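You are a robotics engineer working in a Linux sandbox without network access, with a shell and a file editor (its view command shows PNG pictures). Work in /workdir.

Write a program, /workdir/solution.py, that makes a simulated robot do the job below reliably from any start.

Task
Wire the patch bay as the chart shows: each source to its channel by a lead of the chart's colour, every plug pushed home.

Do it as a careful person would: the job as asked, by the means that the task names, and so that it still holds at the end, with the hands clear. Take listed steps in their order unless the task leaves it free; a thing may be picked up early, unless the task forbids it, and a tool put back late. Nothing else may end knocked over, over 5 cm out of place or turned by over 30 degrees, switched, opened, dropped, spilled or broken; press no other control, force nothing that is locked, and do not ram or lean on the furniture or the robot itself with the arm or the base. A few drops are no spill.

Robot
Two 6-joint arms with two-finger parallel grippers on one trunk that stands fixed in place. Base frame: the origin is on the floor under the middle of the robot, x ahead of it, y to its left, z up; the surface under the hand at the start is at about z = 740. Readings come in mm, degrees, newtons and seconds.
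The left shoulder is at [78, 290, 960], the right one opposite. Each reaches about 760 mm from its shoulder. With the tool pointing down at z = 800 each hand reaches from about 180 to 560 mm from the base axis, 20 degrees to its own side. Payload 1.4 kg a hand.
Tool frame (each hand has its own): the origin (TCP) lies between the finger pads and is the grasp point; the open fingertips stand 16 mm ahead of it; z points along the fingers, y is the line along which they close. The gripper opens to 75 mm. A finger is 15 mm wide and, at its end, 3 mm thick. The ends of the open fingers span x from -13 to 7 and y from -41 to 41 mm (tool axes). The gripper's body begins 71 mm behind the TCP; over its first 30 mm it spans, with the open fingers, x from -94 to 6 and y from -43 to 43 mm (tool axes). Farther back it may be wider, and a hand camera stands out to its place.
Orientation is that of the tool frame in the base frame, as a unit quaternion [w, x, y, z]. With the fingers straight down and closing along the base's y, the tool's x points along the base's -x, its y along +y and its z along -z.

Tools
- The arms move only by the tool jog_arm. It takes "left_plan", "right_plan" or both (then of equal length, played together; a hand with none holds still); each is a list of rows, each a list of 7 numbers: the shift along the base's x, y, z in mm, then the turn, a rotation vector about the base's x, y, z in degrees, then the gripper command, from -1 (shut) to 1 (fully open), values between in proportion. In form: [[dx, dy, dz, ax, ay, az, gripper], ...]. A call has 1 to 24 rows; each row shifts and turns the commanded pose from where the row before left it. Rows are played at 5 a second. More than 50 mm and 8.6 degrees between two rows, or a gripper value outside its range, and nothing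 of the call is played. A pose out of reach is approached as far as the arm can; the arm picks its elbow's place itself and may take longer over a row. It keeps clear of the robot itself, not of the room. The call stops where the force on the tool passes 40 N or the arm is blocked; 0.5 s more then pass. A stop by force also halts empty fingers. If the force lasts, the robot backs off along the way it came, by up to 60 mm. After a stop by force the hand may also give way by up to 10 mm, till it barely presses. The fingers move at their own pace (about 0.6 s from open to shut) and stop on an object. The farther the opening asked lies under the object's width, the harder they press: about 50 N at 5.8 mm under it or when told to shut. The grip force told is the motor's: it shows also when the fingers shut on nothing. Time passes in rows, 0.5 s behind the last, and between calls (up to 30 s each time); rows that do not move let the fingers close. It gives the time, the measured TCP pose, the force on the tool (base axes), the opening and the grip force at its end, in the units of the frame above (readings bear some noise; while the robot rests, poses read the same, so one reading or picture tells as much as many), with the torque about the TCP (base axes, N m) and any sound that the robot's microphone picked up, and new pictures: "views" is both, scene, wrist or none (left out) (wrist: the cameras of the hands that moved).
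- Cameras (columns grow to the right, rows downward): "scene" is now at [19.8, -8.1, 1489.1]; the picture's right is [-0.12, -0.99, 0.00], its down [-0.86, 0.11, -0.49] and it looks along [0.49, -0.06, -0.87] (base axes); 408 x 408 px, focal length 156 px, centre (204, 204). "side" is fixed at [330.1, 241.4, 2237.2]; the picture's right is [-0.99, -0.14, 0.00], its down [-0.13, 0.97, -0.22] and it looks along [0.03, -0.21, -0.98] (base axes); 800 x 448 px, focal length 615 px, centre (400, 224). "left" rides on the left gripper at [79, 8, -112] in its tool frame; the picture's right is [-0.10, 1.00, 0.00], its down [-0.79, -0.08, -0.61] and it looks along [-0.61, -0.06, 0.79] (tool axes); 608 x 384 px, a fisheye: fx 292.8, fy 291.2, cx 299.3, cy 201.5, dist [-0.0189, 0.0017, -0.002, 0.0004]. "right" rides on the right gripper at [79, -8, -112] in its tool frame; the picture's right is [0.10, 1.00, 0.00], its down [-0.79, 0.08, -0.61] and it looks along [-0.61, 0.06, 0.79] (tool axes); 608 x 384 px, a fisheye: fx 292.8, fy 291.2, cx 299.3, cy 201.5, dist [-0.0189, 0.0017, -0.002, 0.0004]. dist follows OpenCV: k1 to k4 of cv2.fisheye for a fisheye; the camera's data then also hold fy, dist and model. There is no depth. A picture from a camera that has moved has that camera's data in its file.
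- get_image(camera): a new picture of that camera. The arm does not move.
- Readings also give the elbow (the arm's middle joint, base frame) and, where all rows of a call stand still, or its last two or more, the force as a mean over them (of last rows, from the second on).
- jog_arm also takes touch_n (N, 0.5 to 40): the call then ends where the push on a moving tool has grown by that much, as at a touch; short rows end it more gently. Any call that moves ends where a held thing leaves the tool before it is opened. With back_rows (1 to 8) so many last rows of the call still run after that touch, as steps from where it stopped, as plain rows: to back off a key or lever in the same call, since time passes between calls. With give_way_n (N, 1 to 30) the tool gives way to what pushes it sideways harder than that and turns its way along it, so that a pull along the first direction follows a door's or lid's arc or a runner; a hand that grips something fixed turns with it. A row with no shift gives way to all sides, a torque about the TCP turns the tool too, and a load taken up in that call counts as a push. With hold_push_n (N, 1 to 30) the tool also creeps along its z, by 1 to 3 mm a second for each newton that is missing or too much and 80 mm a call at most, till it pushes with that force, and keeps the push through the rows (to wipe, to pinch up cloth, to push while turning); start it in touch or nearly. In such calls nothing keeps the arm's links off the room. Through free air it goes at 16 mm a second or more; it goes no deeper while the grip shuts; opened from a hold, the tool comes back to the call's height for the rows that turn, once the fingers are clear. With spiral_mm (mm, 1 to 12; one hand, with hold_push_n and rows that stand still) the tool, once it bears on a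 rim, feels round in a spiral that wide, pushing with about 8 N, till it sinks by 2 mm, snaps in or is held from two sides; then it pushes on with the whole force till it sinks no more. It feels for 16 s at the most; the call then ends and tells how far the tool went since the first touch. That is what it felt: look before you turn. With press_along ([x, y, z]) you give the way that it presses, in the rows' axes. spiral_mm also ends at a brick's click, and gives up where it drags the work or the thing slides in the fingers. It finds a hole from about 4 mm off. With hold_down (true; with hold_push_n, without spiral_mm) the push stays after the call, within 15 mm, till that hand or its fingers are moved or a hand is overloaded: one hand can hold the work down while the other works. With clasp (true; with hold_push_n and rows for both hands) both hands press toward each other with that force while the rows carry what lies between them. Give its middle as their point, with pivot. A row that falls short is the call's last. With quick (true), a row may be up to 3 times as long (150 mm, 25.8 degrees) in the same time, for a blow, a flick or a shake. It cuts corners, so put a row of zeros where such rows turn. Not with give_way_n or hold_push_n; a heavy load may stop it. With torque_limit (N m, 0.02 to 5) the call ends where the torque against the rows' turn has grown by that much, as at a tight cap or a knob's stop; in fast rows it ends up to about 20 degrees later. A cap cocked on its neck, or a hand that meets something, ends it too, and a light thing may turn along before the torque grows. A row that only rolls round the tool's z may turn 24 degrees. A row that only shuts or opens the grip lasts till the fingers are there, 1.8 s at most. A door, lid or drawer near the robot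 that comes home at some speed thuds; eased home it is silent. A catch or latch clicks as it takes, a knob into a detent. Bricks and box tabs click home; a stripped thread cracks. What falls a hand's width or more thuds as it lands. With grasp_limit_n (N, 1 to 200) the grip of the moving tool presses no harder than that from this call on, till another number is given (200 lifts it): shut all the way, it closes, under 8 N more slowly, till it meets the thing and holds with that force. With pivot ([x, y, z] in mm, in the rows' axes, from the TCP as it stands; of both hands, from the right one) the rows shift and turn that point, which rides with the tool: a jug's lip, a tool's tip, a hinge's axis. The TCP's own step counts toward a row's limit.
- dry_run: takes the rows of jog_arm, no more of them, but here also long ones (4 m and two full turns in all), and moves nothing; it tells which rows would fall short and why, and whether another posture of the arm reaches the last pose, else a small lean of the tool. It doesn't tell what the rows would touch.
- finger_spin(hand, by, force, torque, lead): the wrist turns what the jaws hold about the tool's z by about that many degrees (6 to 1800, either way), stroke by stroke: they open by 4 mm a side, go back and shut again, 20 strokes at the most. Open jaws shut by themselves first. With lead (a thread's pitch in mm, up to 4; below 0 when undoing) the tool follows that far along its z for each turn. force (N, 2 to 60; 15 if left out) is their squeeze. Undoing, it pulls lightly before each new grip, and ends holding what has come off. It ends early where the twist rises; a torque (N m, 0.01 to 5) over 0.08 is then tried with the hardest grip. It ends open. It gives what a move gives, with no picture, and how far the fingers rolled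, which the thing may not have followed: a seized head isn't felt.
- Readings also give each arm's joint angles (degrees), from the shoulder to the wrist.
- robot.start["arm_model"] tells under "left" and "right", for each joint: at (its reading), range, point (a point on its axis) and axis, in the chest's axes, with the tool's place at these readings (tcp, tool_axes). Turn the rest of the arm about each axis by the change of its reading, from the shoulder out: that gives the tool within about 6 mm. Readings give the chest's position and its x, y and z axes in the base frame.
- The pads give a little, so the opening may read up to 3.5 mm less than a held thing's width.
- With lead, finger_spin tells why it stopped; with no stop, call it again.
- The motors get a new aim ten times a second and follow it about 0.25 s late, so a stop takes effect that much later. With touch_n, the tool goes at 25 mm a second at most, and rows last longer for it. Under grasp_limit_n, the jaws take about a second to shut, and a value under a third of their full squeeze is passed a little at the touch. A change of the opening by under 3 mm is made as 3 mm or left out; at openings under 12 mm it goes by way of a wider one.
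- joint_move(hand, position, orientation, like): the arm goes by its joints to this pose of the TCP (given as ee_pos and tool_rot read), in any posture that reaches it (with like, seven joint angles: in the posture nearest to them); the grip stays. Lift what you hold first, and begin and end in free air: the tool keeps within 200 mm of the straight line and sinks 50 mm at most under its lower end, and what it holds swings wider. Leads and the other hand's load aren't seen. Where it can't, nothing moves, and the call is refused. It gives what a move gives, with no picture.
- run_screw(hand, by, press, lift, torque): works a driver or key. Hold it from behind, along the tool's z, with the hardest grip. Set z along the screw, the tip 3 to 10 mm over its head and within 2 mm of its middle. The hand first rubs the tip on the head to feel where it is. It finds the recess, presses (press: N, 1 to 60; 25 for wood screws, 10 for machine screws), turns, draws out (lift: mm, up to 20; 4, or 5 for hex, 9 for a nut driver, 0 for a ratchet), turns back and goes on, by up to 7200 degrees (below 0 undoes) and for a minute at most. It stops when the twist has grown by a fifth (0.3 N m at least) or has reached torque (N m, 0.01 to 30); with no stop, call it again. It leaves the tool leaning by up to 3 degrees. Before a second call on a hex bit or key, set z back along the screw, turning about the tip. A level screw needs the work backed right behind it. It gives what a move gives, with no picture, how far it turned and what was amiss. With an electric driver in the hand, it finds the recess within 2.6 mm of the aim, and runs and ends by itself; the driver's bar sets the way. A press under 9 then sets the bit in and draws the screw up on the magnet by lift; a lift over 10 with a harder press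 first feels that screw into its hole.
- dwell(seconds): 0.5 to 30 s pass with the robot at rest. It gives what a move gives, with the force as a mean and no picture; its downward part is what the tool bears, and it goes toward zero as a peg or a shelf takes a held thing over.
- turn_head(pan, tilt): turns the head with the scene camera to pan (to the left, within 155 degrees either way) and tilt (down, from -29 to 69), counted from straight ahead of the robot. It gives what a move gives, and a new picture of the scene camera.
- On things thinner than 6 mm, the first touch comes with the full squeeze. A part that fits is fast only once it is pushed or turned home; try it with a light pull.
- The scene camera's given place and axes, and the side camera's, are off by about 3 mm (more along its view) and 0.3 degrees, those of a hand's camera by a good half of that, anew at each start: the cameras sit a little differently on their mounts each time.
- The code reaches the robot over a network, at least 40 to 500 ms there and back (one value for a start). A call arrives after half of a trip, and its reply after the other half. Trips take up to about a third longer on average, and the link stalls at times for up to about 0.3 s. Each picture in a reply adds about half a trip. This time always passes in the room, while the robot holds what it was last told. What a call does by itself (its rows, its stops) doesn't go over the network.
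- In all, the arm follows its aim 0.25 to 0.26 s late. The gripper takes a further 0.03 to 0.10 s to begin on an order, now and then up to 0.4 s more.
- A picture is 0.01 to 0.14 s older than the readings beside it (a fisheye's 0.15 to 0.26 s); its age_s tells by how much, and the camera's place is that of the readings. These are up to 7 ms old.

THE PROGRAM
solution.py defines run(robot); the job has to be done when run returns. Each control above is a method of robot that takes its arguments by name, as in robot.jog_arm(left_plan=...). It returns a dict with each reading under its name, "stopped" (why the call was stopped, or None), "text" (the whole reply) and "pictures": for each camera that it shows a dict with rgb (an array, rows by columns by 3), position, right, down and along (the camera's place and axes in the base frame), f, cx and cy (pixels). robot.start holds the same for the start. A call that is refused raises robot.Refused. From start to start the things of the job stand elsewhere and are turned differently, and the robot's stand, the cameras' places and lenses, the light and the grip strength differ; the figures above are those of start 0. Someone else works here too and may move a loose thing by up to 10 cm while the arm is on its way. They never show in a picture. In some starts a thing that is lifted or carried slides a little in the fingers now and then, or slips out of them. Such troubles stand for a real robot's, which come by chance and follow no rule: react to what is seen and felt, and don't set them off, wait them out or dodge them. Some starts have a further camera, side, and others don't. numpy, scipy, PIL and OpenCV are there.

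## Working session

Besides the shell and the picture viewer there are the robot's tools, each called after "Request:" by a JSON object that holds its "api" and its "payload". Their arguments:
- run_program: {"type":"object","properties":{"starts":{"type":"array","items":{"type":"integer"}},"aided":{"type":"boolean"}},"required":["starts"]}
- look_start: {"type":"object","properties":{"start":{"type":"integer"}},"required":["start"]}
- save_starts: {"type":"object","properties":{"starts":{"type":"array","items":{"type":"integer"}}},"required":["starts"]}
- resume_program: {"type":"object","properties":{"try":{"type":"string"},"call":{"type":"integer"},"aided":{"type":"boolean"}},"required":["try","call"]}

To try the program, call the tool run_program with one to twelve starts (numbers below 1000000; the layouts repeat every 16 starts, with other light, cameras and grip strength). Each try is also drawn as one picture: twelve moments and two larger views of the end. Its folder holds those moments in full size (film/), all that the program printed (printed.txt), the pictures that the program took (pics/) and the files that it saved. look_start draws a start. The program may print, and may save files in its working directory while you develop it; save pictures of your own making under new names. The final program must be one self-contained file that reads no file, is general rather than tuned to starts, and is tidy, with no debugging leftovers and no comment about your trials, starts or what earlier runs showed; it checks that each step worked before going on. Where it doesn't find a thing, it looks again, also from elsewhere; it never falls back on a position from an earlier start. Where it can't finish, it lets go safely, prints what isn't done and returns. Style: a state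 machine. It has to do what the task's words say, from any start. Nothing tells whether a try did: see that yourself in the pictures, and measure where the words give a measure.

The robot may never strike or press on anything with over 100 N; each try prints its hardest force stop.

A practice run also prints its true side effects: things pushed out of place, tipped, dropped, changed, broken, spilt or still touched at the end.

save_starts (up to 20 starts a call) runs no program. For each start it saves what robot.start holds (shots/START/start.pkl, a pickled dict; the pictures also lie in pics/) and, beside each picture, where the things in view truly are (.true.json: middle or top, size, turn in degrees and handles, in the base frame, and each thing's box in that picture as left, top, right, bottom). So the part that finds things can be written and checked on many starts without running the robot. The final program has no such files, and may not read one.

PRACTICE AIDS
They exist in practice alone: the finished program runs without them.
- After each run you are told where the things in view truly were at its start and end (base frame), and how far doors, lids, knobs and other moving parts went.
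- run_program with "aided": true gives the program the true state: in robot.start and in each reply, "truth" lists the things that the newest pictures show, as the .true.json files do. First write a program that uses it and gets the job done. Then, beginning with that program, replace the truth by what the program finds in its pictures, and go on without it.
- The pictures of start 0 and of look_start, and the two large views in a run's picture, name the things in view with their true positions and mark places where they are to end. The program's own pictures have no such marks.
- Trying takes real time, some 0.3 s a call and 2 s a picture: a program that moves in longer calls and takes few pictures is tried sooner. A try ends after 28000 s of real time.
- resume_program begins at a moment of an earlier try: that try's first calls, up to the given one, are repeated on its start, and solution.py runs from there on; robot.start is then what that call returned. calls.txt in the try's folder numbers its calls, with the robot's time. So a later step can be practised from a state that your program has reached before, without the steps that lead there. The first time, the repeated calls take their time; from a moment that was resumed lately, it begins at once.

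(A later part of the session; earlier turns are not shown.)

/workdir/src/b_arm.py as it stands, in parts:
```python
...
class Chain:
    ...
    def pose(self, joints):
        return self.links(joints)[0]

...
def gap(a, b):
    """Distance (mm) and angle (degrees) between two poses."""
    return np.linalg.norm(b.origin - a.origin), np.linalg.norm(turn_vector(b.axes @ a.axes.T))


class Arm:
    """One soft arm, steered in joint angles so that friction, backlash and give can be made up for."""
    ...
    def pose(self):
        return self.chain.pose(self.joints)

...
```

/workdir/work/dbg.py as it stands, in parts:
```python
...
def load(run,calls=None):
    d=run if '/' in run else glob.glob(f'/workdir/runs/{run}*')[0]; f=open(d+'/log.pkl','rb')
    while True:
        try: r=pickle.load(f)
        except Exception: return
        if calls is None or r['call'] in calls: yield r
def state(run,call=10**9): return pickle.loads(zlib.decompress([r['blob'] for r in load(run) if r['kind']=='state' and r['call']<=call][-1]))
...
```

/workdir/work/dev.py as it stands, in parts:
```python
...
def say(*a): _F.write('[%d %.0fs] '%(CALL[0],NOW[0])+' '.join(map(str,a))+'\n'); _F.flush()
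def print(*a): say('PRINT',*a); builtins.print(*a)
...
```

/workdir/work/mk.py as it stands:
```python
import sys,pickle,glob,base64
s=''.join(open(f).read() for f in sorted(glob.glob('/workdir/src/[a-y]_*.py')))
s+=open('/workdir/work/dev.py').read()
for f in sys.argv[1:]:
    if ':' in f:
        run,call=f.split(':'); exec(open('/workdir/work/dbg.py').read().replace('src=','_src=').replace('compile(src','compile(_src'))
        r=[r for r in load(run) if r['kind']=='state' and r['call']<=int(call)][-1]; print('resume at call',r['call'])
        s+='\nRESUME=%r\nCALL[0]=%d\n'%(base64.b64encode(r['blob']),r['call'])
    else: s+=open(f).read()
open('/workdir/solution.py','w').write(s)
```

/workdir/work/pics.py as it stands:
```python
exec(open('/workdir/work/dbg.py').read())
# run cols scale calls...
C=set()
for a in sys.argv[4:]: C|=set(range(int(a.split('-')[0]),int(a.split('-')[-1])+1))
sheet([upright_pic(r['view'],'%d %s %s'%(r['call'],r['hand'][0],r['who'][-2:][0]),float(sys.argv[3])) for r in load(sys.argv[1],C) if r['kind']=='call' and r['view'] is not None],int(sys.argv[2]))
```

```bash
cd /workdir && for d in runs/01[3456]*; do echo $d $(wc -l < $d/calls.txt) $(ls $d/pics | wc -l) $(stat -c '%y' $d/calls.txt | cut -c12-19) $(tail -1 $d/calls.txt); done; du -sh runs; df -h /workdir | tail -1; cat > work/t41.py <<'E'
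exec(open('/workdir/work/dbg.py').read())
for run in ('016_start0','016_start3'):
  job=state(run,70); last={}
  for r in load(run):
    if r['kind']!='call': continue
    a=job.left if r['hand']=='left' else job.right
    if r['who'][-2:]==['seat','press']:
        print(run,r['call'],r['hand'][0],'gap before %.0f %.1f'%gap(a.chain.pose(r['aim']),a.chain.pose(last[r['hand']])),'after %.0f %.1f'%gap(a.chain.pose(r['aim']),a.chain.pose(r['reading'])),r['aim']-r['reading'],r['F'])
    last[r['hand']]=r['reading']
E
python3 work/t41.py
```

```text
runs/013_start0 13 28 00:00:00 13 44.9 s jog_arm
runs/013_start10 13 28 00:00:00 13 44.7 s jog_arm
runs/013_start3 13 28 00:00:00 13 43.4 s jog_arm
runs/013_start6 33 52 00:00:00 33 107.0 s jog_arm
runs/013_start9 13 28 00:00:00 13 44.0 s jog_arm
runs/014_start0 74 84 00:00:00 74 205.2 s jog_arm
runs/014_start1 73 82 00:00:00 73 199.9 s jog_arm
runs/014_start10 77 90 00:00:00 77 216.6 s jog_arm
runs/014_start11 74 86 00:00:00 74 204.6 s jog_arm
runs/014_start12 61 72 00:00:00 61 182.4 s jog_arm
runs/014_start13 17 30 00:00:00 17 57.4 s jog_arm
runs/014_start2 80 98 00:00:00 80 224.6 s jog_arm
runs/014_start3 46 60 00:00:00 46 127.0 s jog_arm
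runs/014_start4 83 102 00:00:00 83 234.0 s jog_arm
runs/014_start6 75 88 00:00:00 75 224.7 s jog_arm
runs/014_start7 48 64 00:00:00 48 131.2 s jog_arm
runs/014_start9 83 106 00:00:00 83 232.7 s jog_arm
runs/015_start11 60 8 00:00:00 60 10.2 s dry_run
runs/016_start0 1175 1106 00:00:00 1175 2806.2 s jog_arm
runs/016_start3 357 140 00:00:00 357 694.0 s jog_arm
1.3G	runs
/dev/vda        252G  3.0G   79G   4% /
016_start0 44 r gap before 120 22.1 after 110 22.2 [ -1.29  -1.33  -3.14 -17.48   3.16  -0.57] [-10.7, 2.79, 0.11]
016_start0 45 r gap before 163 30.6 after 158 31.4 [ -1.85  -1.4   -5.52 -24.06   4.44  -0.8 ] [-17.52, 2.29, 0.31]
016_start0 46 r gap before 182 34.7 after 178 35.3 [ -1.93  -2.17  -5.85 -26.78   5.09  -0.82] [-18.48, 2.41, -1.98]
016_start0 47 r gap before 184 35.1 after 189 36.1 [ -2.    -1.75  -7.94 -25.65   6.12  -0.45] [-0.1, 2.1, -1.5]
016_start0 397 l gap before 116 21.3 after 106 19.7 [ -2.05  -1.79  -5.15 -11.22   6.41  -0.39] [-11.33, 1.24, -0.05]
016_start0 398 l gap before 154 28.8 after 147 27.8 [ -2.97  -2.21  -6.77 -16.77   8.32  -0.42] [-18.2, 1.73, 1.48]
016_start0 399 l gap before 185 35.2 after 181 34.1 [ -4.04  -2.63  -8.34 -20.88   9.37  -0.64] [-28.54, 2.89, 4.93]
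016_start0 400 l gap before 183 35.0 after 189 34.7 [ -4.82  -2.4   -9.43 -20.41   9.91  -1.23] [0.1, -1.1, -0.5]
016_start0 476 r gap before 92 16.5 after 76 14.8 [-3.07 -2.54 -0.28 -8.98  7.09 -0.57] [-8.39, 2.18, -1.01]
016_start0 477 r gap before 125 23.0 after 121 24.4 [ -5.77  -2.33  -1.05 -16.94   9.54  -0.61] [-19.74, 3.57, 5.31]
016_start0 478 r gap before 156 29.7 after 154 31.0 [ -7.35  -2.83  -1.6  -21.48  12.68  -1.37] [-24.22, 5.26, 5.25]
016_start0 518 l gap before 99 19.0 after 88 19.1 [ -1.19  -1.48  -2.   -14.34   5.05   0.66] [-8.36, 0.19, -3.83]
016_start0 519 l gap before 139 27.1 after 131 27.8 [ -2.15  -1.79  -3.39 -21.39   5.71   0.51] [-16.77, 1.24, -1.13]
016_start0 520 l gap before 184 36.8 after 189 39.0 [ -3.99  -1.47  -6.47 -29.59   8.25  -0.74] [-3.1, 1.2, -3.2]
016_start0 734 r gap before 133 25.0 after 115 22.5 [ -2.1   -2.78  -3.46 -15.4    5.43  -0.79] [-10.54, 1.69, -0.04]
016_start0 735 r gap before 175 33.2 after 171 33.7 [ -3.5   -1.68  -6.16 -24.4    8.54  -1.13] [-27.94, -1.87, 3.09]
016_start0 808 r gap before 104 19.2 after 95 19.2 [ -2.61  -1.58  -2.71 -14.15   3.82  -0.54] [-16.59, 0.82, 5.41]
016_start0 809 r gap before 139 26.3 after 130 26.1 [ -3.5   -2.31  -4.11 -18.52   5.42  -0.43] [-21.86, 1.76, 5.26]
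016_start0 810 r gap before 172 33.3 after 176 34.9 [ -5.03  -1.22  -7.24 -24.8    8.12  -1.38] [-1.3, 0.7, 2.4]
016_start3 43 r gap before 96 18.5 after 85 18.1 [ -3.28  -1.01  -1.07 -13.02   8.1   -0.41] [-10.69, 3.69, 1.83]
016_start3 44 r gap before 130 25.6 after 120 25.0 [ -4.77  -1.67  -1.81 -17.48  10.44  -0.3 ] [-14.53, 5.34, 2.28]
016_start3 45 r gap before 164 32.7 after 162 33.9 [ -6.65  -1.55  -2.9  -24.27  13.47  -0.49] [-22.17, 5.0, 2.28]
016_start3 75 l gap before 95 18.3 after 83 18.2 [ -3.15  -0.58  -1.55 -12.21   8.8    0.36] [-11.27, -0.62, -1.36]
016_start3 76 l gap before 130 25.7 after 121 25.3 [ -4.42  -0.81  -3.51 -16.29  10.94   0.51] [-18.23, 1.26, 0.23]
016_start3 77 l gap before 165 33.0 after 162 34.1 [ -6.23  -0.96  -3.98 -23.83  13.93  -0.32] [-24.92, 0.54, 1.56]
016_start3 101 l gap before 90 17.8 after 79 17.8 [ -3.04  -0.47  -1.34 -11.94   8.81   0.43] [-11.85, 0.4, -1.19]
016_start3 102 l gap before 124 25.1 after 114 25.1 [ -4.04  -0.84  -2.44 -16.84  11.46   0.76] [-15.03, -0.49, -0.63]
016_start3 103 l gap before 158 32.2 after 155 33.5 [ -6.06  -0.84  -3.36 -23.72  13.81   0.06] [-24.76, 0.08, 1.71]
016_start3 129 r gap before 94 17.4 after 85 16.4 [-4.31  0.1  -2.43 -9.24  9.05 -0.4 ] [-16.5, -5.5, -0.6]
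016_start3 130 r gap before 127 24.0 after 127 24.0 [ -6.62   0.63  -4.55 -13.2   12.58  -0.54] [-16.2, -5.7, -0.2]
016_start3 131 r gap before 160 30.7 after 160 30.7 [ -8.21   0.27  -5.16 -16.91  16.07  -0.51] [-15.2, -5.9, 0.0]
016_start3 132 r gap before 186 36.1 after 185 36.1 [ -9.45   0.01  -5.66 -19.91  18.85  -0.47] [-16.0, -6.8, 0.3]
016_start3 133 r gap before 186 36.1 after 185 34.3 [ -9.85  -0.07  -6.8  -17.72  16.92  -0.65] [-8.61, 6.66, 4.05]
016_start3 134 r gap before 181 35.1 after 181 33.3 [-10.17  -0.2   -5.99 -18.08  15.54  -0.68] [-10.22, 6.08, 3.41]
016_start3 135 r gap before 176 34.2 after 177 32.8 [-10.06  -0.67  -4.68 -18.96  15.37  -1.19] [-9.0, 5.84, 2.53]
016_start3 136 r gap before 172 33.4 after 173 32.4 [ -9.95  -0.8   -4.21 -18.88  15.22  -1.09] [-8.43, 5.73, 3.37]
016_start3 137 r gap before 169 32.8 after 169 31.7 [ -9.91  -0.83  -3.96 -18.72  14.99  -1.36] [-9.57, 3.84, 2.68]
016_start3 138 r gap before 166 32.4 after 166 31.4 [ -9.8   -0.82  -3.7  -18.63  15.03  -1.17] [-6.93, 6.66, 2.72]
```

```bash
cd /workdir && grep -v RECOVER runs/016_start3/out.txt | uniq | awk -F'[][ ]' '$2>=110 && $2<=150' | sed 's/_run_code\///; s/_run_module_as_main\///; s/enter_state\///' | cut -c1-200; grep -n "stopped\|short\|reach" runs/016_start3/calls.txt | head
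```

```text
[110 315s]   l check_state/release/move [444.4 -34.6 890. ] [ 0.8 39.3  1.4] lag [ 0.6 -1.2 -1.7  1.1  0.8  0.5] F [1.11, 0.08, -2.51] w 23.1 PIC  
[110 315s] DEPTH 4 30.861526249698215
[110 315s] STATE plan_state
[110 315s] MOVE L1 right red  from (-123,-161,79) grip (42.0, 0, 0) cost 0.0 land (-125,-59,-88) cpu 0.7
[110 315s] STATE pick_state
[111 321s]   l travel/step_aside/travel/move [ 302.   482.  1008.5] [15.3 14.8 -0.1] lag [-0.3  0.6 -0.5  0.5 -0.6 -0.6] F [-3.1, -3.1, -2.3] w 23.1   
[112 326s]   r pick_state/pick/travel/move [ 367.1 -203.3  801.5] [81.2 41.7 -1. ] lag [ 0.5  0.9  1.  -1.5 -0.9  0. ] F [0.12, -0.63, 1.76] w 28.0 PIC  
[113 328s]   r pick_state/pick/settle [ 362.7 -214.2  768. ] [80.4 41.9 -0.6] lag [-0.2  0.9  0.8 -1.1  0.7 -0.1] F [0.1, 1.7, 2.2] w 28.0   
[114 330s]   r pick_state/pick/move [ 359.6 -215.2  755.2] [78.9 41.3  0.6] lag [ 0.8  2.2  1.1 -2.9 -1.3  0.4] F [-2.7, -5.8, 13.0] w 27.9   
[115 330s]   r pick_state/pick [ 360.5 -214.6  756. ] [78.9 42.   0.4] lag [ 0.3  0.1 -0.  -0.1  0.   0.3] F [-2.9, 0.2, 1.7] w 28.0   
[116 332s]   r pick_state/pick/grip [ 360.2 -214.4  756.2] [79.2 42.   0.4] lag [ 0.2  0.1  0.  -0.2  0.   0.4] F [-0.47, 0.21, 0.69] w 11.9   
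[117 333s]   r pick_state/pick/move [ 361.  -212.7  793.2] [80.5 42.  -0.3] lag [ 0.6 -1.5 -0.6  0.3  0.8 -0.1] F [-1.0, 0.1, -3.5] w 11.9   
[117 333s] PICKED red [ 365.4 -197.2  746.9] 80 (42.0, 0, 0) w 11.9 [ 0.  0. -0.] pitch 0.0 yaw 0.0 q 0.00
[117 333s] STATE carry_state
[118 337s]   r carry_state/carry/move [ 380.1 -236.2 1094.9] [23.7 53.4 -0.4] lag [22.3 14.  -9.  -7.3 12.3  8.4] F [-0.4, -1.4, -1.6] w 11.9   
[119 340s]   r carry_state/carry/move [ 412.  -116.7 1100. ] [27.8 54.7  0.2] lag [ 0.6  0.9  0.3 -0.9 -0.4 -0.3] F [0.35, -0.6, 2.02] w 11.9   
[120 346s]   r carry_state/lay/move [394.6 142.1 887.9] [ 0.6 42.1  0.6] lag [ 0.4  1.3 -1.   0.7  0.9  0.6] F [-3.59, -8.58, -1.27] w 11.9 PIC  
[120 346s] STATE enter_state
[121 348s]   r enter/move [386.  143.9 795.3] [ 4.3 42.   0.4] lag [ 0.3  1.3  0.5 -0.7 -0.5 -0.3] F [-0.4, -0.6, 1.6] w 11.9   
[122 351s]   r enter/settle [404.  144.6 796. ] [ 4.3 42.   0.5] lag [-0.3  1.4 -1.1  0.9 -0.4 -0.2] F [-3.88, -6.18, 0.85] w 11.9 PIC  
[122 351s] TIP 9 [-13.3   6.5   3.9] held [ 4.4  1.8 -1.2] pitch 0.3 yaw -0.7 q 0.62 dir [ 4.9 -0.5] bay [486.3 -31.5 793.4] 0.8
[123 354s]   r enter/settle [412.5 140.7 791.9] [ 1.7 42.1 -0.3] lag [-0.3  1.4 -1.   0.7 -0.4 -0.3] F [-4.51, -7.13, 0.84] w 11.9 PIC  
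[123 354s] TIP 9 [-5.2 -1.   0.4] held [ 4.2  1.7 -1.1] pitch 0.4 yaw -0.4 q 0.65 dir [ 0.9 -0.5] bay [486.1 -31.3 793.1] 0.7
[124 355s]   r enter [421.7 140.4 792.2] [ 1.6 42.2 -0.2] lag [-0.3  1.6 -1.4  0.8 -0.4 -0.3] F [-4.8, -8.4, 0.7] w 11.9   
[125 357s]   r enter/press [428.5 140.1 789.8] [ 1.6 41.1  0.2] lag [-1.8  0.6 -1.3 -3.2  3.9 -0.4] F [-9.69, -7.57, -0.2] w 11.9 PIC  
[125 357s] TIP 9 [14.6 -0.1 -0.1] held [ 5.1  1.7 -1.3] pitch 0.2 yaw -0.5 q 0.63 dir [ 0.5 -0.3] bay [483.4 -33.1 790.5] 0.8
[125 357s] STATE seat_state
[126 362s]   l seat_state/seat/hold_bay/move [540.6 161.8 895.3] [-89.7  24.8   0.2] lag [ 0.3  1.2 -0.4 -1.1  0.4  0.9] F [-9.2, 2.1, -1.1] w 0.0   
[127 364s]   l seat_state/seat/hold_bay/move [533.9 163.6 859.4] [-87.2  26.   -1.9] lag [-0.1  2.2  1.2 -3.1  0.  -0. ] F [6.1, -0.8, 9.3] w 0.0   
[128 365s]   l seat_state/seat/hold_bay/press [534.7 163.2 848.6] [-88.2  25.8  -1.8] lag [0.2 9.9 5.3 0.8 6.5 0.4] F [1.1, -1.0, 28.4] w 0.0   
[129 367s]   r seat_state/seat/press [437.6 139.2 789.2] [ 0.9 41.7  0.5] lag [-4.3  0.1 -2.4 -9.2  9.  -0.4] F [-16.5, -5.5, -0.6] w 11.9 PIC  
[129 367s] TIP 9 [20.9 -0.1  0.2] held [ 5.2  1.7 -1.3] pitch 0.1 yaw -0.5 q 0.65 dir [-0.   0.3] bay [485.4 -34.7 790.8] 0.4
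[130 368s]   r seat_state/seat/press [437.7 139.4 789.9] [ 0.8 41.7  0.6] lag [ -6.6   0.6  -4.6 -13.2  12.6  -0.5] F [-16.2, -5.7, -0.2] w 11.9 PIC  
[130 368s] TIP 9 [21.  -0.1  0.1] held [ 5.3  1.7 -1.3] pitch 0.1 yaw -0.5 q 0.65 dir [0.  0.3] bay [485.3 -34.5 791.1] 0.3
[131 369s]   r seat_state/seat/press [437.6 139.4 789.6] [ 0.8 41.7  0.6] lag [ -8.2   0.3  -5.2 -16.9  16.1  -0.5] F [-15.2, -5.9, 0.0] w 11.9 PIC  
[131 369s] TIP 9 [21.2 -0.   0.1] held [ 5.4  1.8 -1.3] pitch 0.1 yaw -0.5 q 0.65 dir [0.  0.3] bay [485.3 -34.6 791. ] 0.4
[132 370s]   r seat_state/seat/press [437.6 139.1 789. ] [ 0.8 41.6  0.5] lag [ -9.4   0.   -5.7 -19.9  18.9  -0.5] F [-16.0, -6.8, 0.3] w 11.9 PIC  
[132 370s] TIP 9 [21.  -0.   0.1] held [ 5.3  1.7 -1.3] pitch 0.1 yaw -0.5 q 0.65 dir [0.  0.3] bay [485.3 -34.8 790.6] 0.4
[133 374s]   r seat_state/seat/press [439.5 140.  786.9] [ 0.2 43.6  0.5] lag [ -9.9  -0.1  -6.8 -17.7  16.9  -0.6] F [-8.61, 6.66, 4.05] w 11.9 PIC  
[133 374s] TIP 9 [24.4 -0.1  0.4] held [ 6.   1.8 -1.4] pitch 0.2 yaw -0.5 q 0.67 dir [-0.9  3.9] bay [484.6 -34.6 789.9] 0.3
[134 378s]   r seat_state/seat/press [439.7 140.6 786.6] [-0.5 45.7 -0.2] lag [-10.2  -0.2  -6.  -18.1  15.5  -0.7] F [-10.22, 6.08, 3.41] w 12.0 PIC  
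[134 378s] TIP 9 [23.5 -0.1  0.5] held [ 4.7  1.8 -1.4] pitch -2.7 yaw -0.3 q 0.65 dir [-1.8  2.4] bay [484.7 -34.7 789.5] 0.3
[135 382s]   r seat_state/seat/press [439.4 141.2 786. ] [-1.4 47.1 -0.9] lag [-10.1  -0.7  -4.7 -19.   15.4  -1.2] F [-9.0, 5.84, 2.53] w 12.0 PIC  
[135 382s] TIP 9 [24.  -0.4  0.5] held [ 4.6  1.9 -1.6] pitch -4.4 yaw -0.0 q 0.65 dir [-2.9  2.1] bay [484.1 -34.8 788.7] 0.3
[136 386s]   r seat_state/seat/press [439.3 141.6 785.5] [-2.3 48.3 -1.7] lag [ -9.9  -0.8  -4.2 -18.9  15.2  -1.1] F [-8.43, 5.73, 3.37] w 12.2 PIC  
[136 386s] TIP 9 [23.  -0.7  0.7] held [ 3.6  2.1 -1.5] pitch -5.2 yaw 0.3 q 0.60 dir [-3.7  2.4] bay [483.8 -34.8 788.5] 0.2
[137 390s]   r seat_state/seat/press [439.1 142.  785.3] [-3.3 49.3 -2.2] lag [ -9.9  -0.8  -4.  -18.7  15.   -1.4] F [-9.57, 3.84, 2.68] w 12.0 PIC  
[137 390s] TIP 9 [23.1 -0.8  0.7] held [ 3.5  2.1 -1.8] pitch -6.2 yaw 1.2 q 0.62 dir [-3.9  2.4] bay [483.8 -34.7 788.4] 0.2
[138 395s]   r seat_state/seat/press [439.2 142.4 785.4] [-4.2 50.1 -2.7] lag [ -9.8  -0.8  -3.7 -18.6  15.   -1.2] F [-6.93, 6.66, 2.72] w 12.5 PIC  
[138 395s] TIP 9 [20.3 -0.8  0.6] held [ 0.4  2.2 -1.3] pitch -7.5 yaw 2.0 q 0.59 dir [-4.1  1.6] bay [483.7 -34.5 788.3] 0.2
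[139 396s]   r seat_state/seat/relax [430.2 148.4 785.1] [  0.2  48.9 -12.7] lag [ -1.9  -9.3  18.9 -15.4  -1.3   2.4] F [7.0, -11.4, 8.6] w 12.0   
[140 397s]   r seat_state/seat/relax [430.1 148.9 785.1] [  0.7  48.3 -15.8] lag [ -0.3 -10.8  22.1 -13.7  -1.    0.7] F [7.9, -9.2, 9.0] w 11.9   
[141 399s]   l seat_state/seat/let_go_bay/relax [534.7 161.9 860. ] [-86.7  25.7  -1.6] lag [-0.1  1.1  0.5 -0.   0.1 -0.1] F [-0.3, 0.2, 4.3] w 0.0   
[142 400s]   l seat_state/seat/let_go_bay/relax [535.7 163.2 859.8] [-87.3  25.7  -1.2] lag [ 0.1  0.1  0.  -0.   0.1  0.1] F [1.6, 0.0, 2.5] w 0.0   
[143 404s]   l seat_state/seat/let_go_bay/move [ 300.7  481.9 1008.3] [15.  14.7  0.3] lag [-0.4  0.9 -0.8  0.6  0.4  0.9] F [-1.9, -3.4, -2.1] w 0.0   
[143 404s] STATE check_state
[144 406s]   r check_state/release/grip [400.4 152.9 762.2] [  4.6  43.  -17.3] lag [ -2.2 -14.2  25.7 -18.4   1.4   0.3] F [5.69, -4.45, 7.28] w 23.2   
[144 406s] PRINT CHECK: the right arm can't reach [380. 153. 832.]
[144 406s] STATE recover_state
[145 406s]   r recover_state/relax [404.8 156.  764.7] [  3.2  44.4 -15.8] lag [-0.   2.5 -5.   2.6 -0.  -0. ] F [4.9, -3.9, 8.6] w 23.2   
[146 407s]   r recover_state/relax [404.1 154.9 764. ] [  3.3  44.2 -16.1] lag [-0.   0.1 -0.3  0.2 -0.  -0. ] F [4.2, -4.7, 9.0] w 23.2   
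[147 409s]   r recover_state/grip [404.1 155.6 765.2] [  3.4  44.5 -16.2] lag [-0.1  0.8 -1.5  0.6 -0.1  0. ] F [3.65, -5.13, 7.22] w 25.8   
[147 409s] STATE recover_state
[148 410s]   r recover_state/relax [402.1 152.  763.2] [  3.5  43.8 -17. ] lag [-0.  -0.5  1.  -0.5 -0.  -0. ] F [4.5, -4.9, 6.7] w 25.8   
[149 412s]   r recover_state/relax [403.1 153.8 764. ] [  3.4  44.1 -16.5] lag [0. 0. 0. 0. 0. 0.] F [4.7, -5.2, 6.8] w 25.8   
[150 413s]   r recover_state/grip [403.1 153.8 764. ] [  3.4  44.1 -16.5] lag [0. 0. 0. 0. 0. 0.] F [4.07, -5.04, 6.77] w 25.8   
[150 413s] STATE recover_state
```

```bash
cd /workdir && python3 work/pics.py 016_start3 3 0.75 121-143
```

```text
(no output)
```

View /workdir/work/m.png

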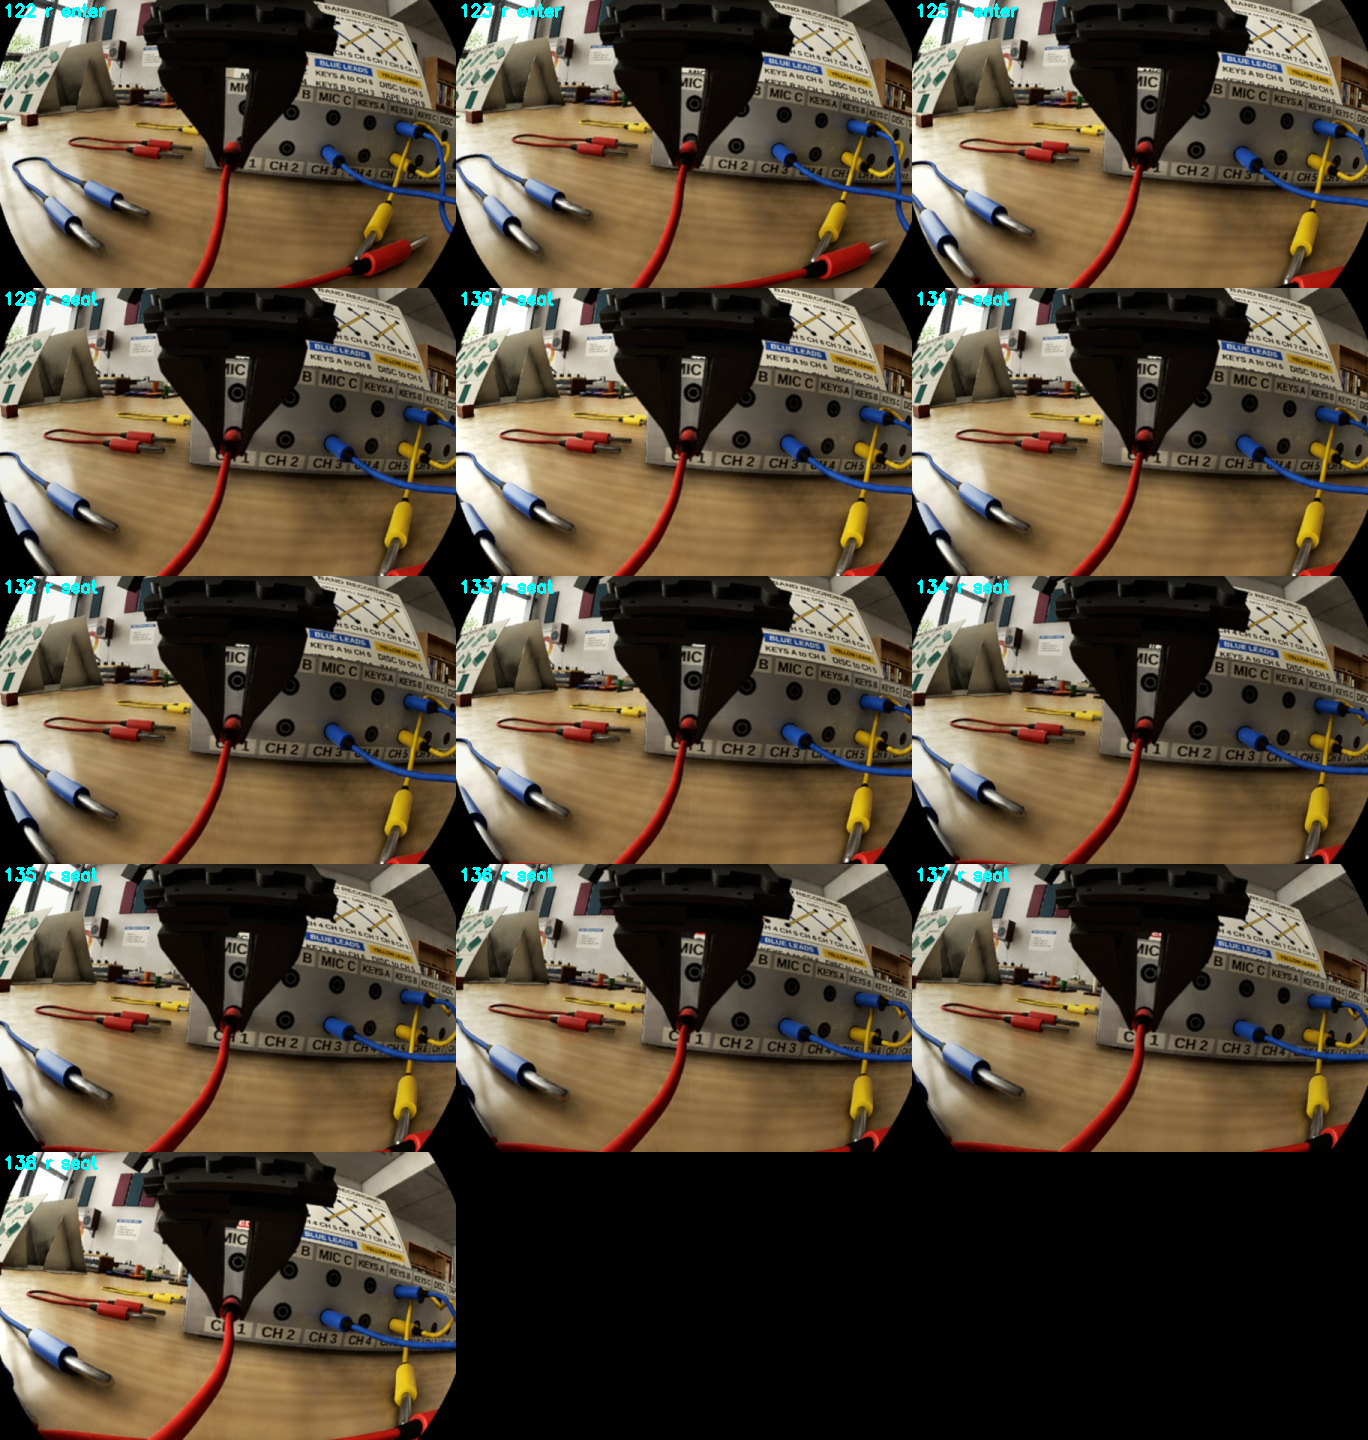

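```bash
cd /workdir && grep -rhiE "short|keeps clear|itself|rows? (played|done)" runs/*/printed.txt runs/*/out.txt 2>/dev/null | cut -c1-260 | sed 's/[0-9.-]\+/N/g' | sort | uniq -c | sort -rn | head -20; python3 - <<'E'
import pickle
s=pickle.load(open('/workdir/shots/0/start.pkl','rb')); print(list(s.keys()))
E
grep -l "keys()" work/*.py runs/*/solution.py | head
```

```text
     16 [N Ns] DRY N N N room N clr N right hand would fall short: row N (row N: the arm would meet the robot's body; short by N mm and N degrees; no clear posture reaches the last pose from here; it does with the tool turned by [N
      7 [N Ns] DRY N N N room N clr N right hand would fall short: row N (row N: the arm would meet the robot's body; short by N mm and N degrees; no clear posture reaches the last pose from here)
      3 [N Ns] DRY N N N room N clr N right hand would fall short: row N (row N: the arm would meet the other arm; short by N mm and N degrees; no clear posture reaches the last pose from here; it does with the tool turned by [N, 
      1 right hand would fall short: row N (row N: the arm can't take that pose from this posture; short by N mm and N degrees; no clear posture reaches the last pose from here; it does with the tool turned by [N, N, N] degrees about the base axes)
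      1 [N Ns] DRY N N N room N clr N right hand would fall short: row N (row N: the arm would meet the other arm; short by N mm and N degrees; no clear posture reaches the last pose from here; it does with the tool turned by [N, N
      1 [N Ns] DRY N N N room N clr N right hand would fall short: row N (row N: the arm would meet the other arm; short by N mm and N degrees; no clear posture reaches the last pose from here; it does with the tool turned by [N,
      1 [N Ns] DRY N N N room N clr N right hand would fall short: row N (row N: the arm would meet the other arm; short by N mm and N degrees; no clear posture reaches the last pose from here; it does with the tool turned by [N
      1 [N Ns] DRY N N N N N [N N N  N  N N ] right hand would fall short: row N (row N: the arm would meet the robot's body; short by N mm and N degrees; no clear posture reaches the last pose from here; it does with the tool turned
      1 [N Ns] DRY N N N N N [N N N  N  N  N] right hand would fall short: row N (row N: the arm would meet the robot's body; short by N mm and N degrees; no clear posture reaches the last pose from here; it does with the tool turned 
      1 [N Ns] DRY N N N N N [N  N N N  N N ] right hand would fall short: row N (row N: the arm would meet the robot's body; short by N mm and N degrees; no clear posture reaches the last pose from here; it does with the tool turned
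      1 [N Ns] DRY N N N N N [N  N N N  N   N] right hand would fall short: row N (row N: the arm would meet the robot's body; short by N mm and N degrees; no clear posture reaches the last pose from here; it does with the tool turne
      1 [N Ns] DRY N N N N N [ N  N N  N  N  N] right hand would fall short: row N (row N: the arm would meet the robot's body; short by N mm and N degrees; no clear posture reaches the last pose from here; it does with the tool turned b
      1 [N Ns] DRY N N N N N [ N   N N N  N  N ] right hand would fall short: row N (row N: the arm would meet the robot's body; short by N mm and N degrees; no clear posture reaches the last pose from here; it does with the tool turned b
['stopped', 'text', 't', 'left_ee_pos', 'left_tool_rot', 'left_wrist_force', 'left_torque', 'left_grip_width', 'left_grip_force', 'left_joint angles', 'left_elbow', 'right_ee_pos', 'right_tool_rot', 'right_wrist_force', 'right_torque', 'right_grip_width', 'right_grip_force', 'right_joint angles', 'right_elbow', 'chest position', 'chest axes', 'head pan, tilt', 'pictures', 'arm_model']
work/e1.py
runs/002_start0/solution.py
```

```bash
cd /workdir && cat > work/x1.py <<'E'

_take2=Arm.take
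def take2(s,reply):
    _take2(s,reply)
    if CALL[0]>=128: say('TEXT',repr(reply['text'][:300]),'...',repr(reply['text'][-500:]),[k for k in reply if not k.startswith(('left','right'))])
    if CALL[0]>=131: raise RuntimeError('enough')
Arm.take=take2
E
python3 work/mk.py work/x1.py 016_start3:120
```

```text
Traceback (most recent call last):
  File "/workdir/work/mk.py", line 7, in <module>
    r=[r for r in load(run) if r['kind']=='state' and r['call']<=int(call)][-1]; print('resume at call',r['call'])
                  ~~~~^^^^^
  File "<string>", line 10, in load
TypeError: argument of type 'function' is not iterable
```

Request:
{"api": "resume_program", "payload": {"try": "016_start3", "call": 120}}

```text
start 3: the program ran to its end; ended at 426 s after 32 calls; force stops 1, the hardest at 45 N; side effects: wp red lead a is still touched; picture: runs/017_start3/film.png
truly, at the start (base frame, mm): red patch lead middle [514.0, 350.0, 743.0]; red patch plug middle [540.0, 247.0, 747.0], turned 50.0 degrees; red patch plug middle [500.0, 244.0, 747.0], turned 168.0 degrees; red patch lead middle [329.0, -291.0, 743.0]; red patch plug middle [369.0, -191.0, 747.0], turned 108.0 degrees; red patch plug middle [330.0, -184.0, 747.0], turned 135.0 degrees; red patch lead middle [625.0, -451.0, 743.0]; red patch plug middle [667.0, -352.0, 747.0], turned 106.0 degrees; red patch plug middle [628.0, -344.0, 747.0], turned 133.0 degrees; blue patch lead middle [385.0, 324.0, 743.0]; blue patch plug middle [382.0, 218.0, 747.0], turned -7.0 degrees; blue patch plug middle [343.0, 224.0, 747.0], turned 155.0 degrees; blue patch lead middle [542.0, -421.0, 743.0]; blue patch plug middle [553.0, -315.0, 747.0], turned 20.0 degrees; blue patch plug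 middle [514.0, -318.0, 747.0], turned 113.0 degrees; blue patch lead middle [334.0, -35.0, 743.0]
truly, at the end (base frame, mm): red patch lead middle [514.0, 350.0, 743.0]; red patch plug middle [540.0, 247.0, 747.0], turned 50.0 degrees; red patch plug middle [500.0, 244.0, 747.0], turned 168.0 degrees; red patch lead middle [219.0, -468.0, 858.0]; red patch plug middle [308.0, -487.0, 938.0], turned -163.0 degrees; red patch plug middle [258.0, -366.0, 754.0], turned -32.0 degrees; red patch lead middle [625.0, -451.0, 743.0]; red patch plug middle [667.0, -352.0, 747.0], turned 106.0 degrees; red patch plug middle [628.0, -344.0, 747.0], turned 133.0 degrees; blue patch lead middle [385.0, 324.0, 743.0]; blue patch plug middle [382.0, 218.0, 747.0], turned -7.0 degrees; blue patch plug middle [343.0, 224.0, 747.0], turned 155.0 degrees; blue patch lead middle [542.0, -421.0, 743.0]; blue patch plug middle [553.0, -315.0, 747.0], turned 20.0 degrees; blue patch plug middle [514.0, -318.0, 747.0], turned 113.0 degrees; blue patch lead middle [387.0, -3.0, 781.0]
FIND_BAY: the right arm: stopped in row 6 (right hand): the force on the tool passed its limit at 45 N (the readings are from after the stop); the commanded pose is now the measured one
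READ_CHART: no two pictures of the chart gave the same reading
READ_CHART: row 1 steps farther than a row can; nothing moved
READ_CHART: no two pictures of the chart gave the same reading
Not done: the bay and its chart couldn't be read
```

```bash
cd /workdir && cat > work/mk.py <<'E'
import sys,pickle,glob,base64
s=''.join(open(f).read() for f in sorted(glob.glob('/workdir/src/[a-y]_*.py')))
s+=open('/workdir/work/dev.py').read()
for f in sys.argv[1:]:
    if ':' in f:
        name,call=f.split(':'); g={}; exec(open('/workdir/work/dbg.py').read(),g)
        r=[r for r in g['load'](name) if r['kind']=='state' and r['call']<=int(call)][-1]; print('resume at call',r['call'])
        s+='\nRESUME=%r\nCALL[0]=%d\n'%(base64.b64encode(r['blob']),r['call'])
    else: s+=open(f).read()
open('/workdir/solution.py','w').write(s); print('built',len(s))
E
python3 work/mk.py work/x1.py 016_start3:120
```

```text
resume at call 120
built 688791
```

Request:
{"api": "resume_program", "payload": {"try": "016_start3", "call": 120}}

```text
start 3: the program ran to its end; ended at 371 s after 11 calls; force stops 0; side effects: wp bay is still touched; wp red lead a is still touched; picture: runs/018_start3/film.png
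truly, at the start (base frame, mm): red patch lead middle [514.0, 350.0, 743.0]; red patch plug middle [540.0, 247.0, 747.0], turned 50.0 degrees; red patch plug middle [500.0, 244.0, 747.0], turned 168.0 degrees; red patch lead middle [329.0, -291.0, 743.0]; red patch plug middle [369.0, -191.0, 747.0], turned 108.0 degrees; red patch plug middle [330.0, -184.0, 747.0], turned 135.0 degrees; red patch lead middle [625.0, -451.0, 743.0]; red patch plug middle [667.0, -352.0, 747.0], turned 106.0 degrees; red patch plug middle [628.0, -344.0, 747.0], turned 133.0 degrees; blue patch lead middle [385.0, 324.0, 743.0]; blue patch plug middle [382.0, 218.0, 747.0], turned -7.0 degrees; blue patch plug middle [343.0, 224.0, 747.0], turned 155.0 degrees; blue patch lead middle [542.0, -421.0, 743.0]; blue patch plug middle [553.0, -315.0, 747.0], turned 20.0 degrees; blue patch plug middle [514.0, -318.0, 747.0], turned 113.0 degrees; blue patch lead middle [334.0, -35.0, 743.0]
truly, at the end (base frame, mm): red patch lead middle [514.0, 350.0, 743.0]; red patch plug middle [540.0, 247.0, 747.0], turned 50.0 degrees; red patch plug middle [500.0, 244.0, 747.0], turned 168.0 degrees; red patch lead middle [357.0, 141.0, 753.0]; red patch plug middle [466.0, 137.0, 775.0], turned -106.0 degrees; red patch plug middle [351.0, 35.0, 747.0], turned 174.0 degrees; red patch lead middle [625.0, -451.0, 743.0]; red patch plug middle [667.0, -352.0, 747.0], turned 106.0 degrees; red patch plug middle [628.0, -344.0, 747.0], turned 133.0 degrees; blue patch lead middle [385.0, 324.0, 743.0]; blue patch plug middle [382.0, 218.0, 747.0], turned -7.0 degrees; blue patch plug middle [343.0, 224.0, 747.0], turned 155.0 degrees; blue patch lead middle [542.0, -421.0, 743.0]; blue patch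 plug middle [553.0, -315.0, 747.0], turned 20.0 degrees; blue patch plug middle [514.0, -318.0, 747.0], turned 113.0 degrees; blue patch lead middle [387.0, -3.0, 781.0]
CRASH
```

```bash
cd /workdir; grep -E "TEXT|press" runs/018_start3/out.txt | cut -c1-1100
```

```text
[126 360s]   r enter_state/enter/press/take2 [429.  140.3 789.6] [ 1.4 40.9  0. ] lag [-1.9  1.2 -2.4 -2.8  3.7 -0.4] F [-10.44, -7.94, 0.2] w 11.9 PIC  
[128 367s] TEXT 't: 366.7\nleft_ee_pos: [539.3, 158.3, 856.7]\nleft_tool_rot: [0.158, 0.682, 0.696, -0.161]\nleft_wrist_force: [3.5, 1.3, 8.9]\nleft_torque: [0.03, 0.04, -0.03]\nleft_grip_width: 0.0\nleft_grip_force: 40.6\nleft_joint angles: [12.7, 53.8, 0.0, 53.8, 66.3, 64.5, -74.8]\nleft_elbow: [287.2, 249.0, 1115.9]\nrigh' ... "eft_elbow: [287.2, 249.0, 1115.9]\nright_ee_pos: [437.7, 137.6, 790.0]\nright_tool_rot: [0.358, 0.003, 0.934, 0.004]\nright_wrist_force: [-9.6, -7.9, -1.0]\nright_torque: [-0.02, 0.09, 0.0]\nright_grip_width: 11.9\nright_grip_force: 53.9\nright_joint angles: [55.5, 62.5, 0.0, 58.1, 32.2, 123.2, 47.7]\nright_elbow: [204.1, -90.0, 1081.9]\nleft joints allow a turn about the tool's z of: [40.0, -200.0]\nchest position: [-0.3, -0.3, 960.0]\nchest axes: [[1.0, 0.0, 0.0003], [0.0, 1.0, 0.0], [-0.0003, 0.0, 1.0]]" ['stopped', 'text', 't', 'chest position', 'chest axes', 'pictures']
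[129 368s]   l seat/hold_bay/press/take2 [538.7 165.1 848.3] [-88.6  23.9  -0.8] lag [0.3 9.9 5.6 1.2 5.5 0.4] F [-2.4, -0.1, 29.2] w 0.0   
[129 368s] TEXT 't: 368.3\nleft_ee_pos: [534.7, 160.9, 845.2]\nleft_tool_rot: [0.141, 0.68, 0.701, -0.162]\nleft_wrist_force: [-2.4, -0.1, 29.2]\nleft_torque: [-0.04, -0.12, -0.01]\nleft_grip_width: 0.0\nleft_grip_force: 40.7\nleft_joint angles: [12.9, 54.7, 0.0, 54.6, 66.2, 65.6, -74.5]\nleft_elbow: [289.9, 248.0, 1113.1]\n' ... "w: [289.9, 248.0, 1113.1]\nright_ee_pos: [437.8, 137.8, 789.7]\nright_tool_rot: [0.358, 0.003, 0.934, 0.004]\nright_wrist_force: [-10.0, -7.5, -0.4]\nright_torque: [0.09, 0.08, -0.02]\nright_grip_width: 11.9\nright_grip_force: 54.2\nright_joint angles: [55.5, 62.5, 0.0, 58.0, 32.2, 123.2, 47.7]\nright_elbow: [204.1, -90.0, 1081.9]\nleft joints allow a turn about the tool's z of: [30.0, -40.0]\nchest position: [-0.6, -0.4, 960.0]\nchest axes: [[1.0, 0.0, 0.0006], [0.0, 1.0, 0.0002], [-0.0006, -0.0002, 1.0]]" ['stopped', 'text', 't', 'chest position', 'chest axes', 'pictures']
[130 370s]   r seat_state/seat/press/take2 [436.8 140.  789.7] [ 0.7 41.3  0.7] lag [-4.4  0.3 -2.7 -9.2  9.2 -0.6] F [-14.4, -5.2, -0.8] w 11.9 PIC  
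[130 370s] TEXT 't: 369.5\nleft_ee_pos: [534.7, 160.9, 845.1]\nleft_tool_rot: [0.14, 0.681, 0.701, -0.16]\nleft_wrist_force: [-2.1, -0.5, 28.0]\nleft_torque: [-0.01, -0.1, -0.07]\nleft_grip_width: 0.0\nleft_grip_force: 40.3\nleft_joint angles: [12.9, 54.7, 0.0, 54.6, 66.2, 65.8, -74.5]\nleft_elbow: [289.0, 247.2, 1113.0]\nri' ... " -0.8]\nright_torque: [-0.09, 0.07, 0.04]\nright_grip_width: 11.9\nright_grip_force: 53.9\nright_joint angles: [54.9, 63.1, 0.0, 57.1, 32.0, 123.3, 47.6]\nright_elbow: [207.0, -91.2, 1078.9]\nright hand out of reach, approached as far as the arm can: row 3 (row 3: the arm would meet the other arm; short by 9.0 mm and 2.0 degrees)\nright joints allow a turn about the tool's z of: [70.0, 0.0]\nchest position: [-0.8, -0.1, 959.9]\nchest axes: [[1.0, 0.0, 0.0007], [0.0, 1.0, 0.0001], [-0.0007, -0.0001, 1.0]]" ['stopped', 'text', 't', 'chest position', 'chest axes', 'pictures']
[131 370s]   r seat_state/seat/press/take2 [436.9 140.  789.9] [ 0.7 41.3  0.7] lag [ -6.7   0.6  -4.6 -13.2  12.5  -0.6] F [-13.6, -5.4, -0.1] w 11.9 PIC  
[131 370s] TEXT 't: 370.4\nleft_ee_pos: [534.7, 160.9, 845.1]\nleft_tool_rot: [0.14, 0.681, 0.701, -0.16]\nleft_wrist_force: [-1.7, 0.0, 28.1]\nleft_torque: [-0.02, -0.13, -0.05]\nleft_grip_width: 0.0\nleft_grip_force: 40.6\nleft_joint angles: [12.9, 54.7, 0.0, 54.6, 66.2, 65.8, -74.5]\nleft_elbow: [289.0, 247.2, 1113.0]\nri' ... " -0.1]\nright_torque: [-0.09, 0.1, 0.01]\nright_grip_width: 11.9\nright_grip_force: 54.0\nright_joint angles: [54.9, 63.1, 0.0, 57.1, 32.0, 123.3, 47.6]\nright_elbow: [207.0, -91.2, 1078.9]\nright hand out of reach, approached as far as the arm can: row 1 (row 1: the arm would meet the other arm; short by 10.0 mm and 2.0 degrees)\nright joints allow a turn about the tool's z of: [70.0, 0.0]\nchest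 position: [-0.8, -0.1, 959.9]\nchest axes: [[1.0, 0.0, 0.0007], [0.0, 1.0, 0.0001], [-0.0007, -0.0001, 1.0]]" ['stopped', 'text', 't', 'chest position', 'chest axes', 'pictures']
    arm.press(force * self.seen_bay.axes[:, 0], arm.pose(arm.held.tip), advance=4, wiggle=2.5, look=True)
  File "solution.py", line 472, in press
```

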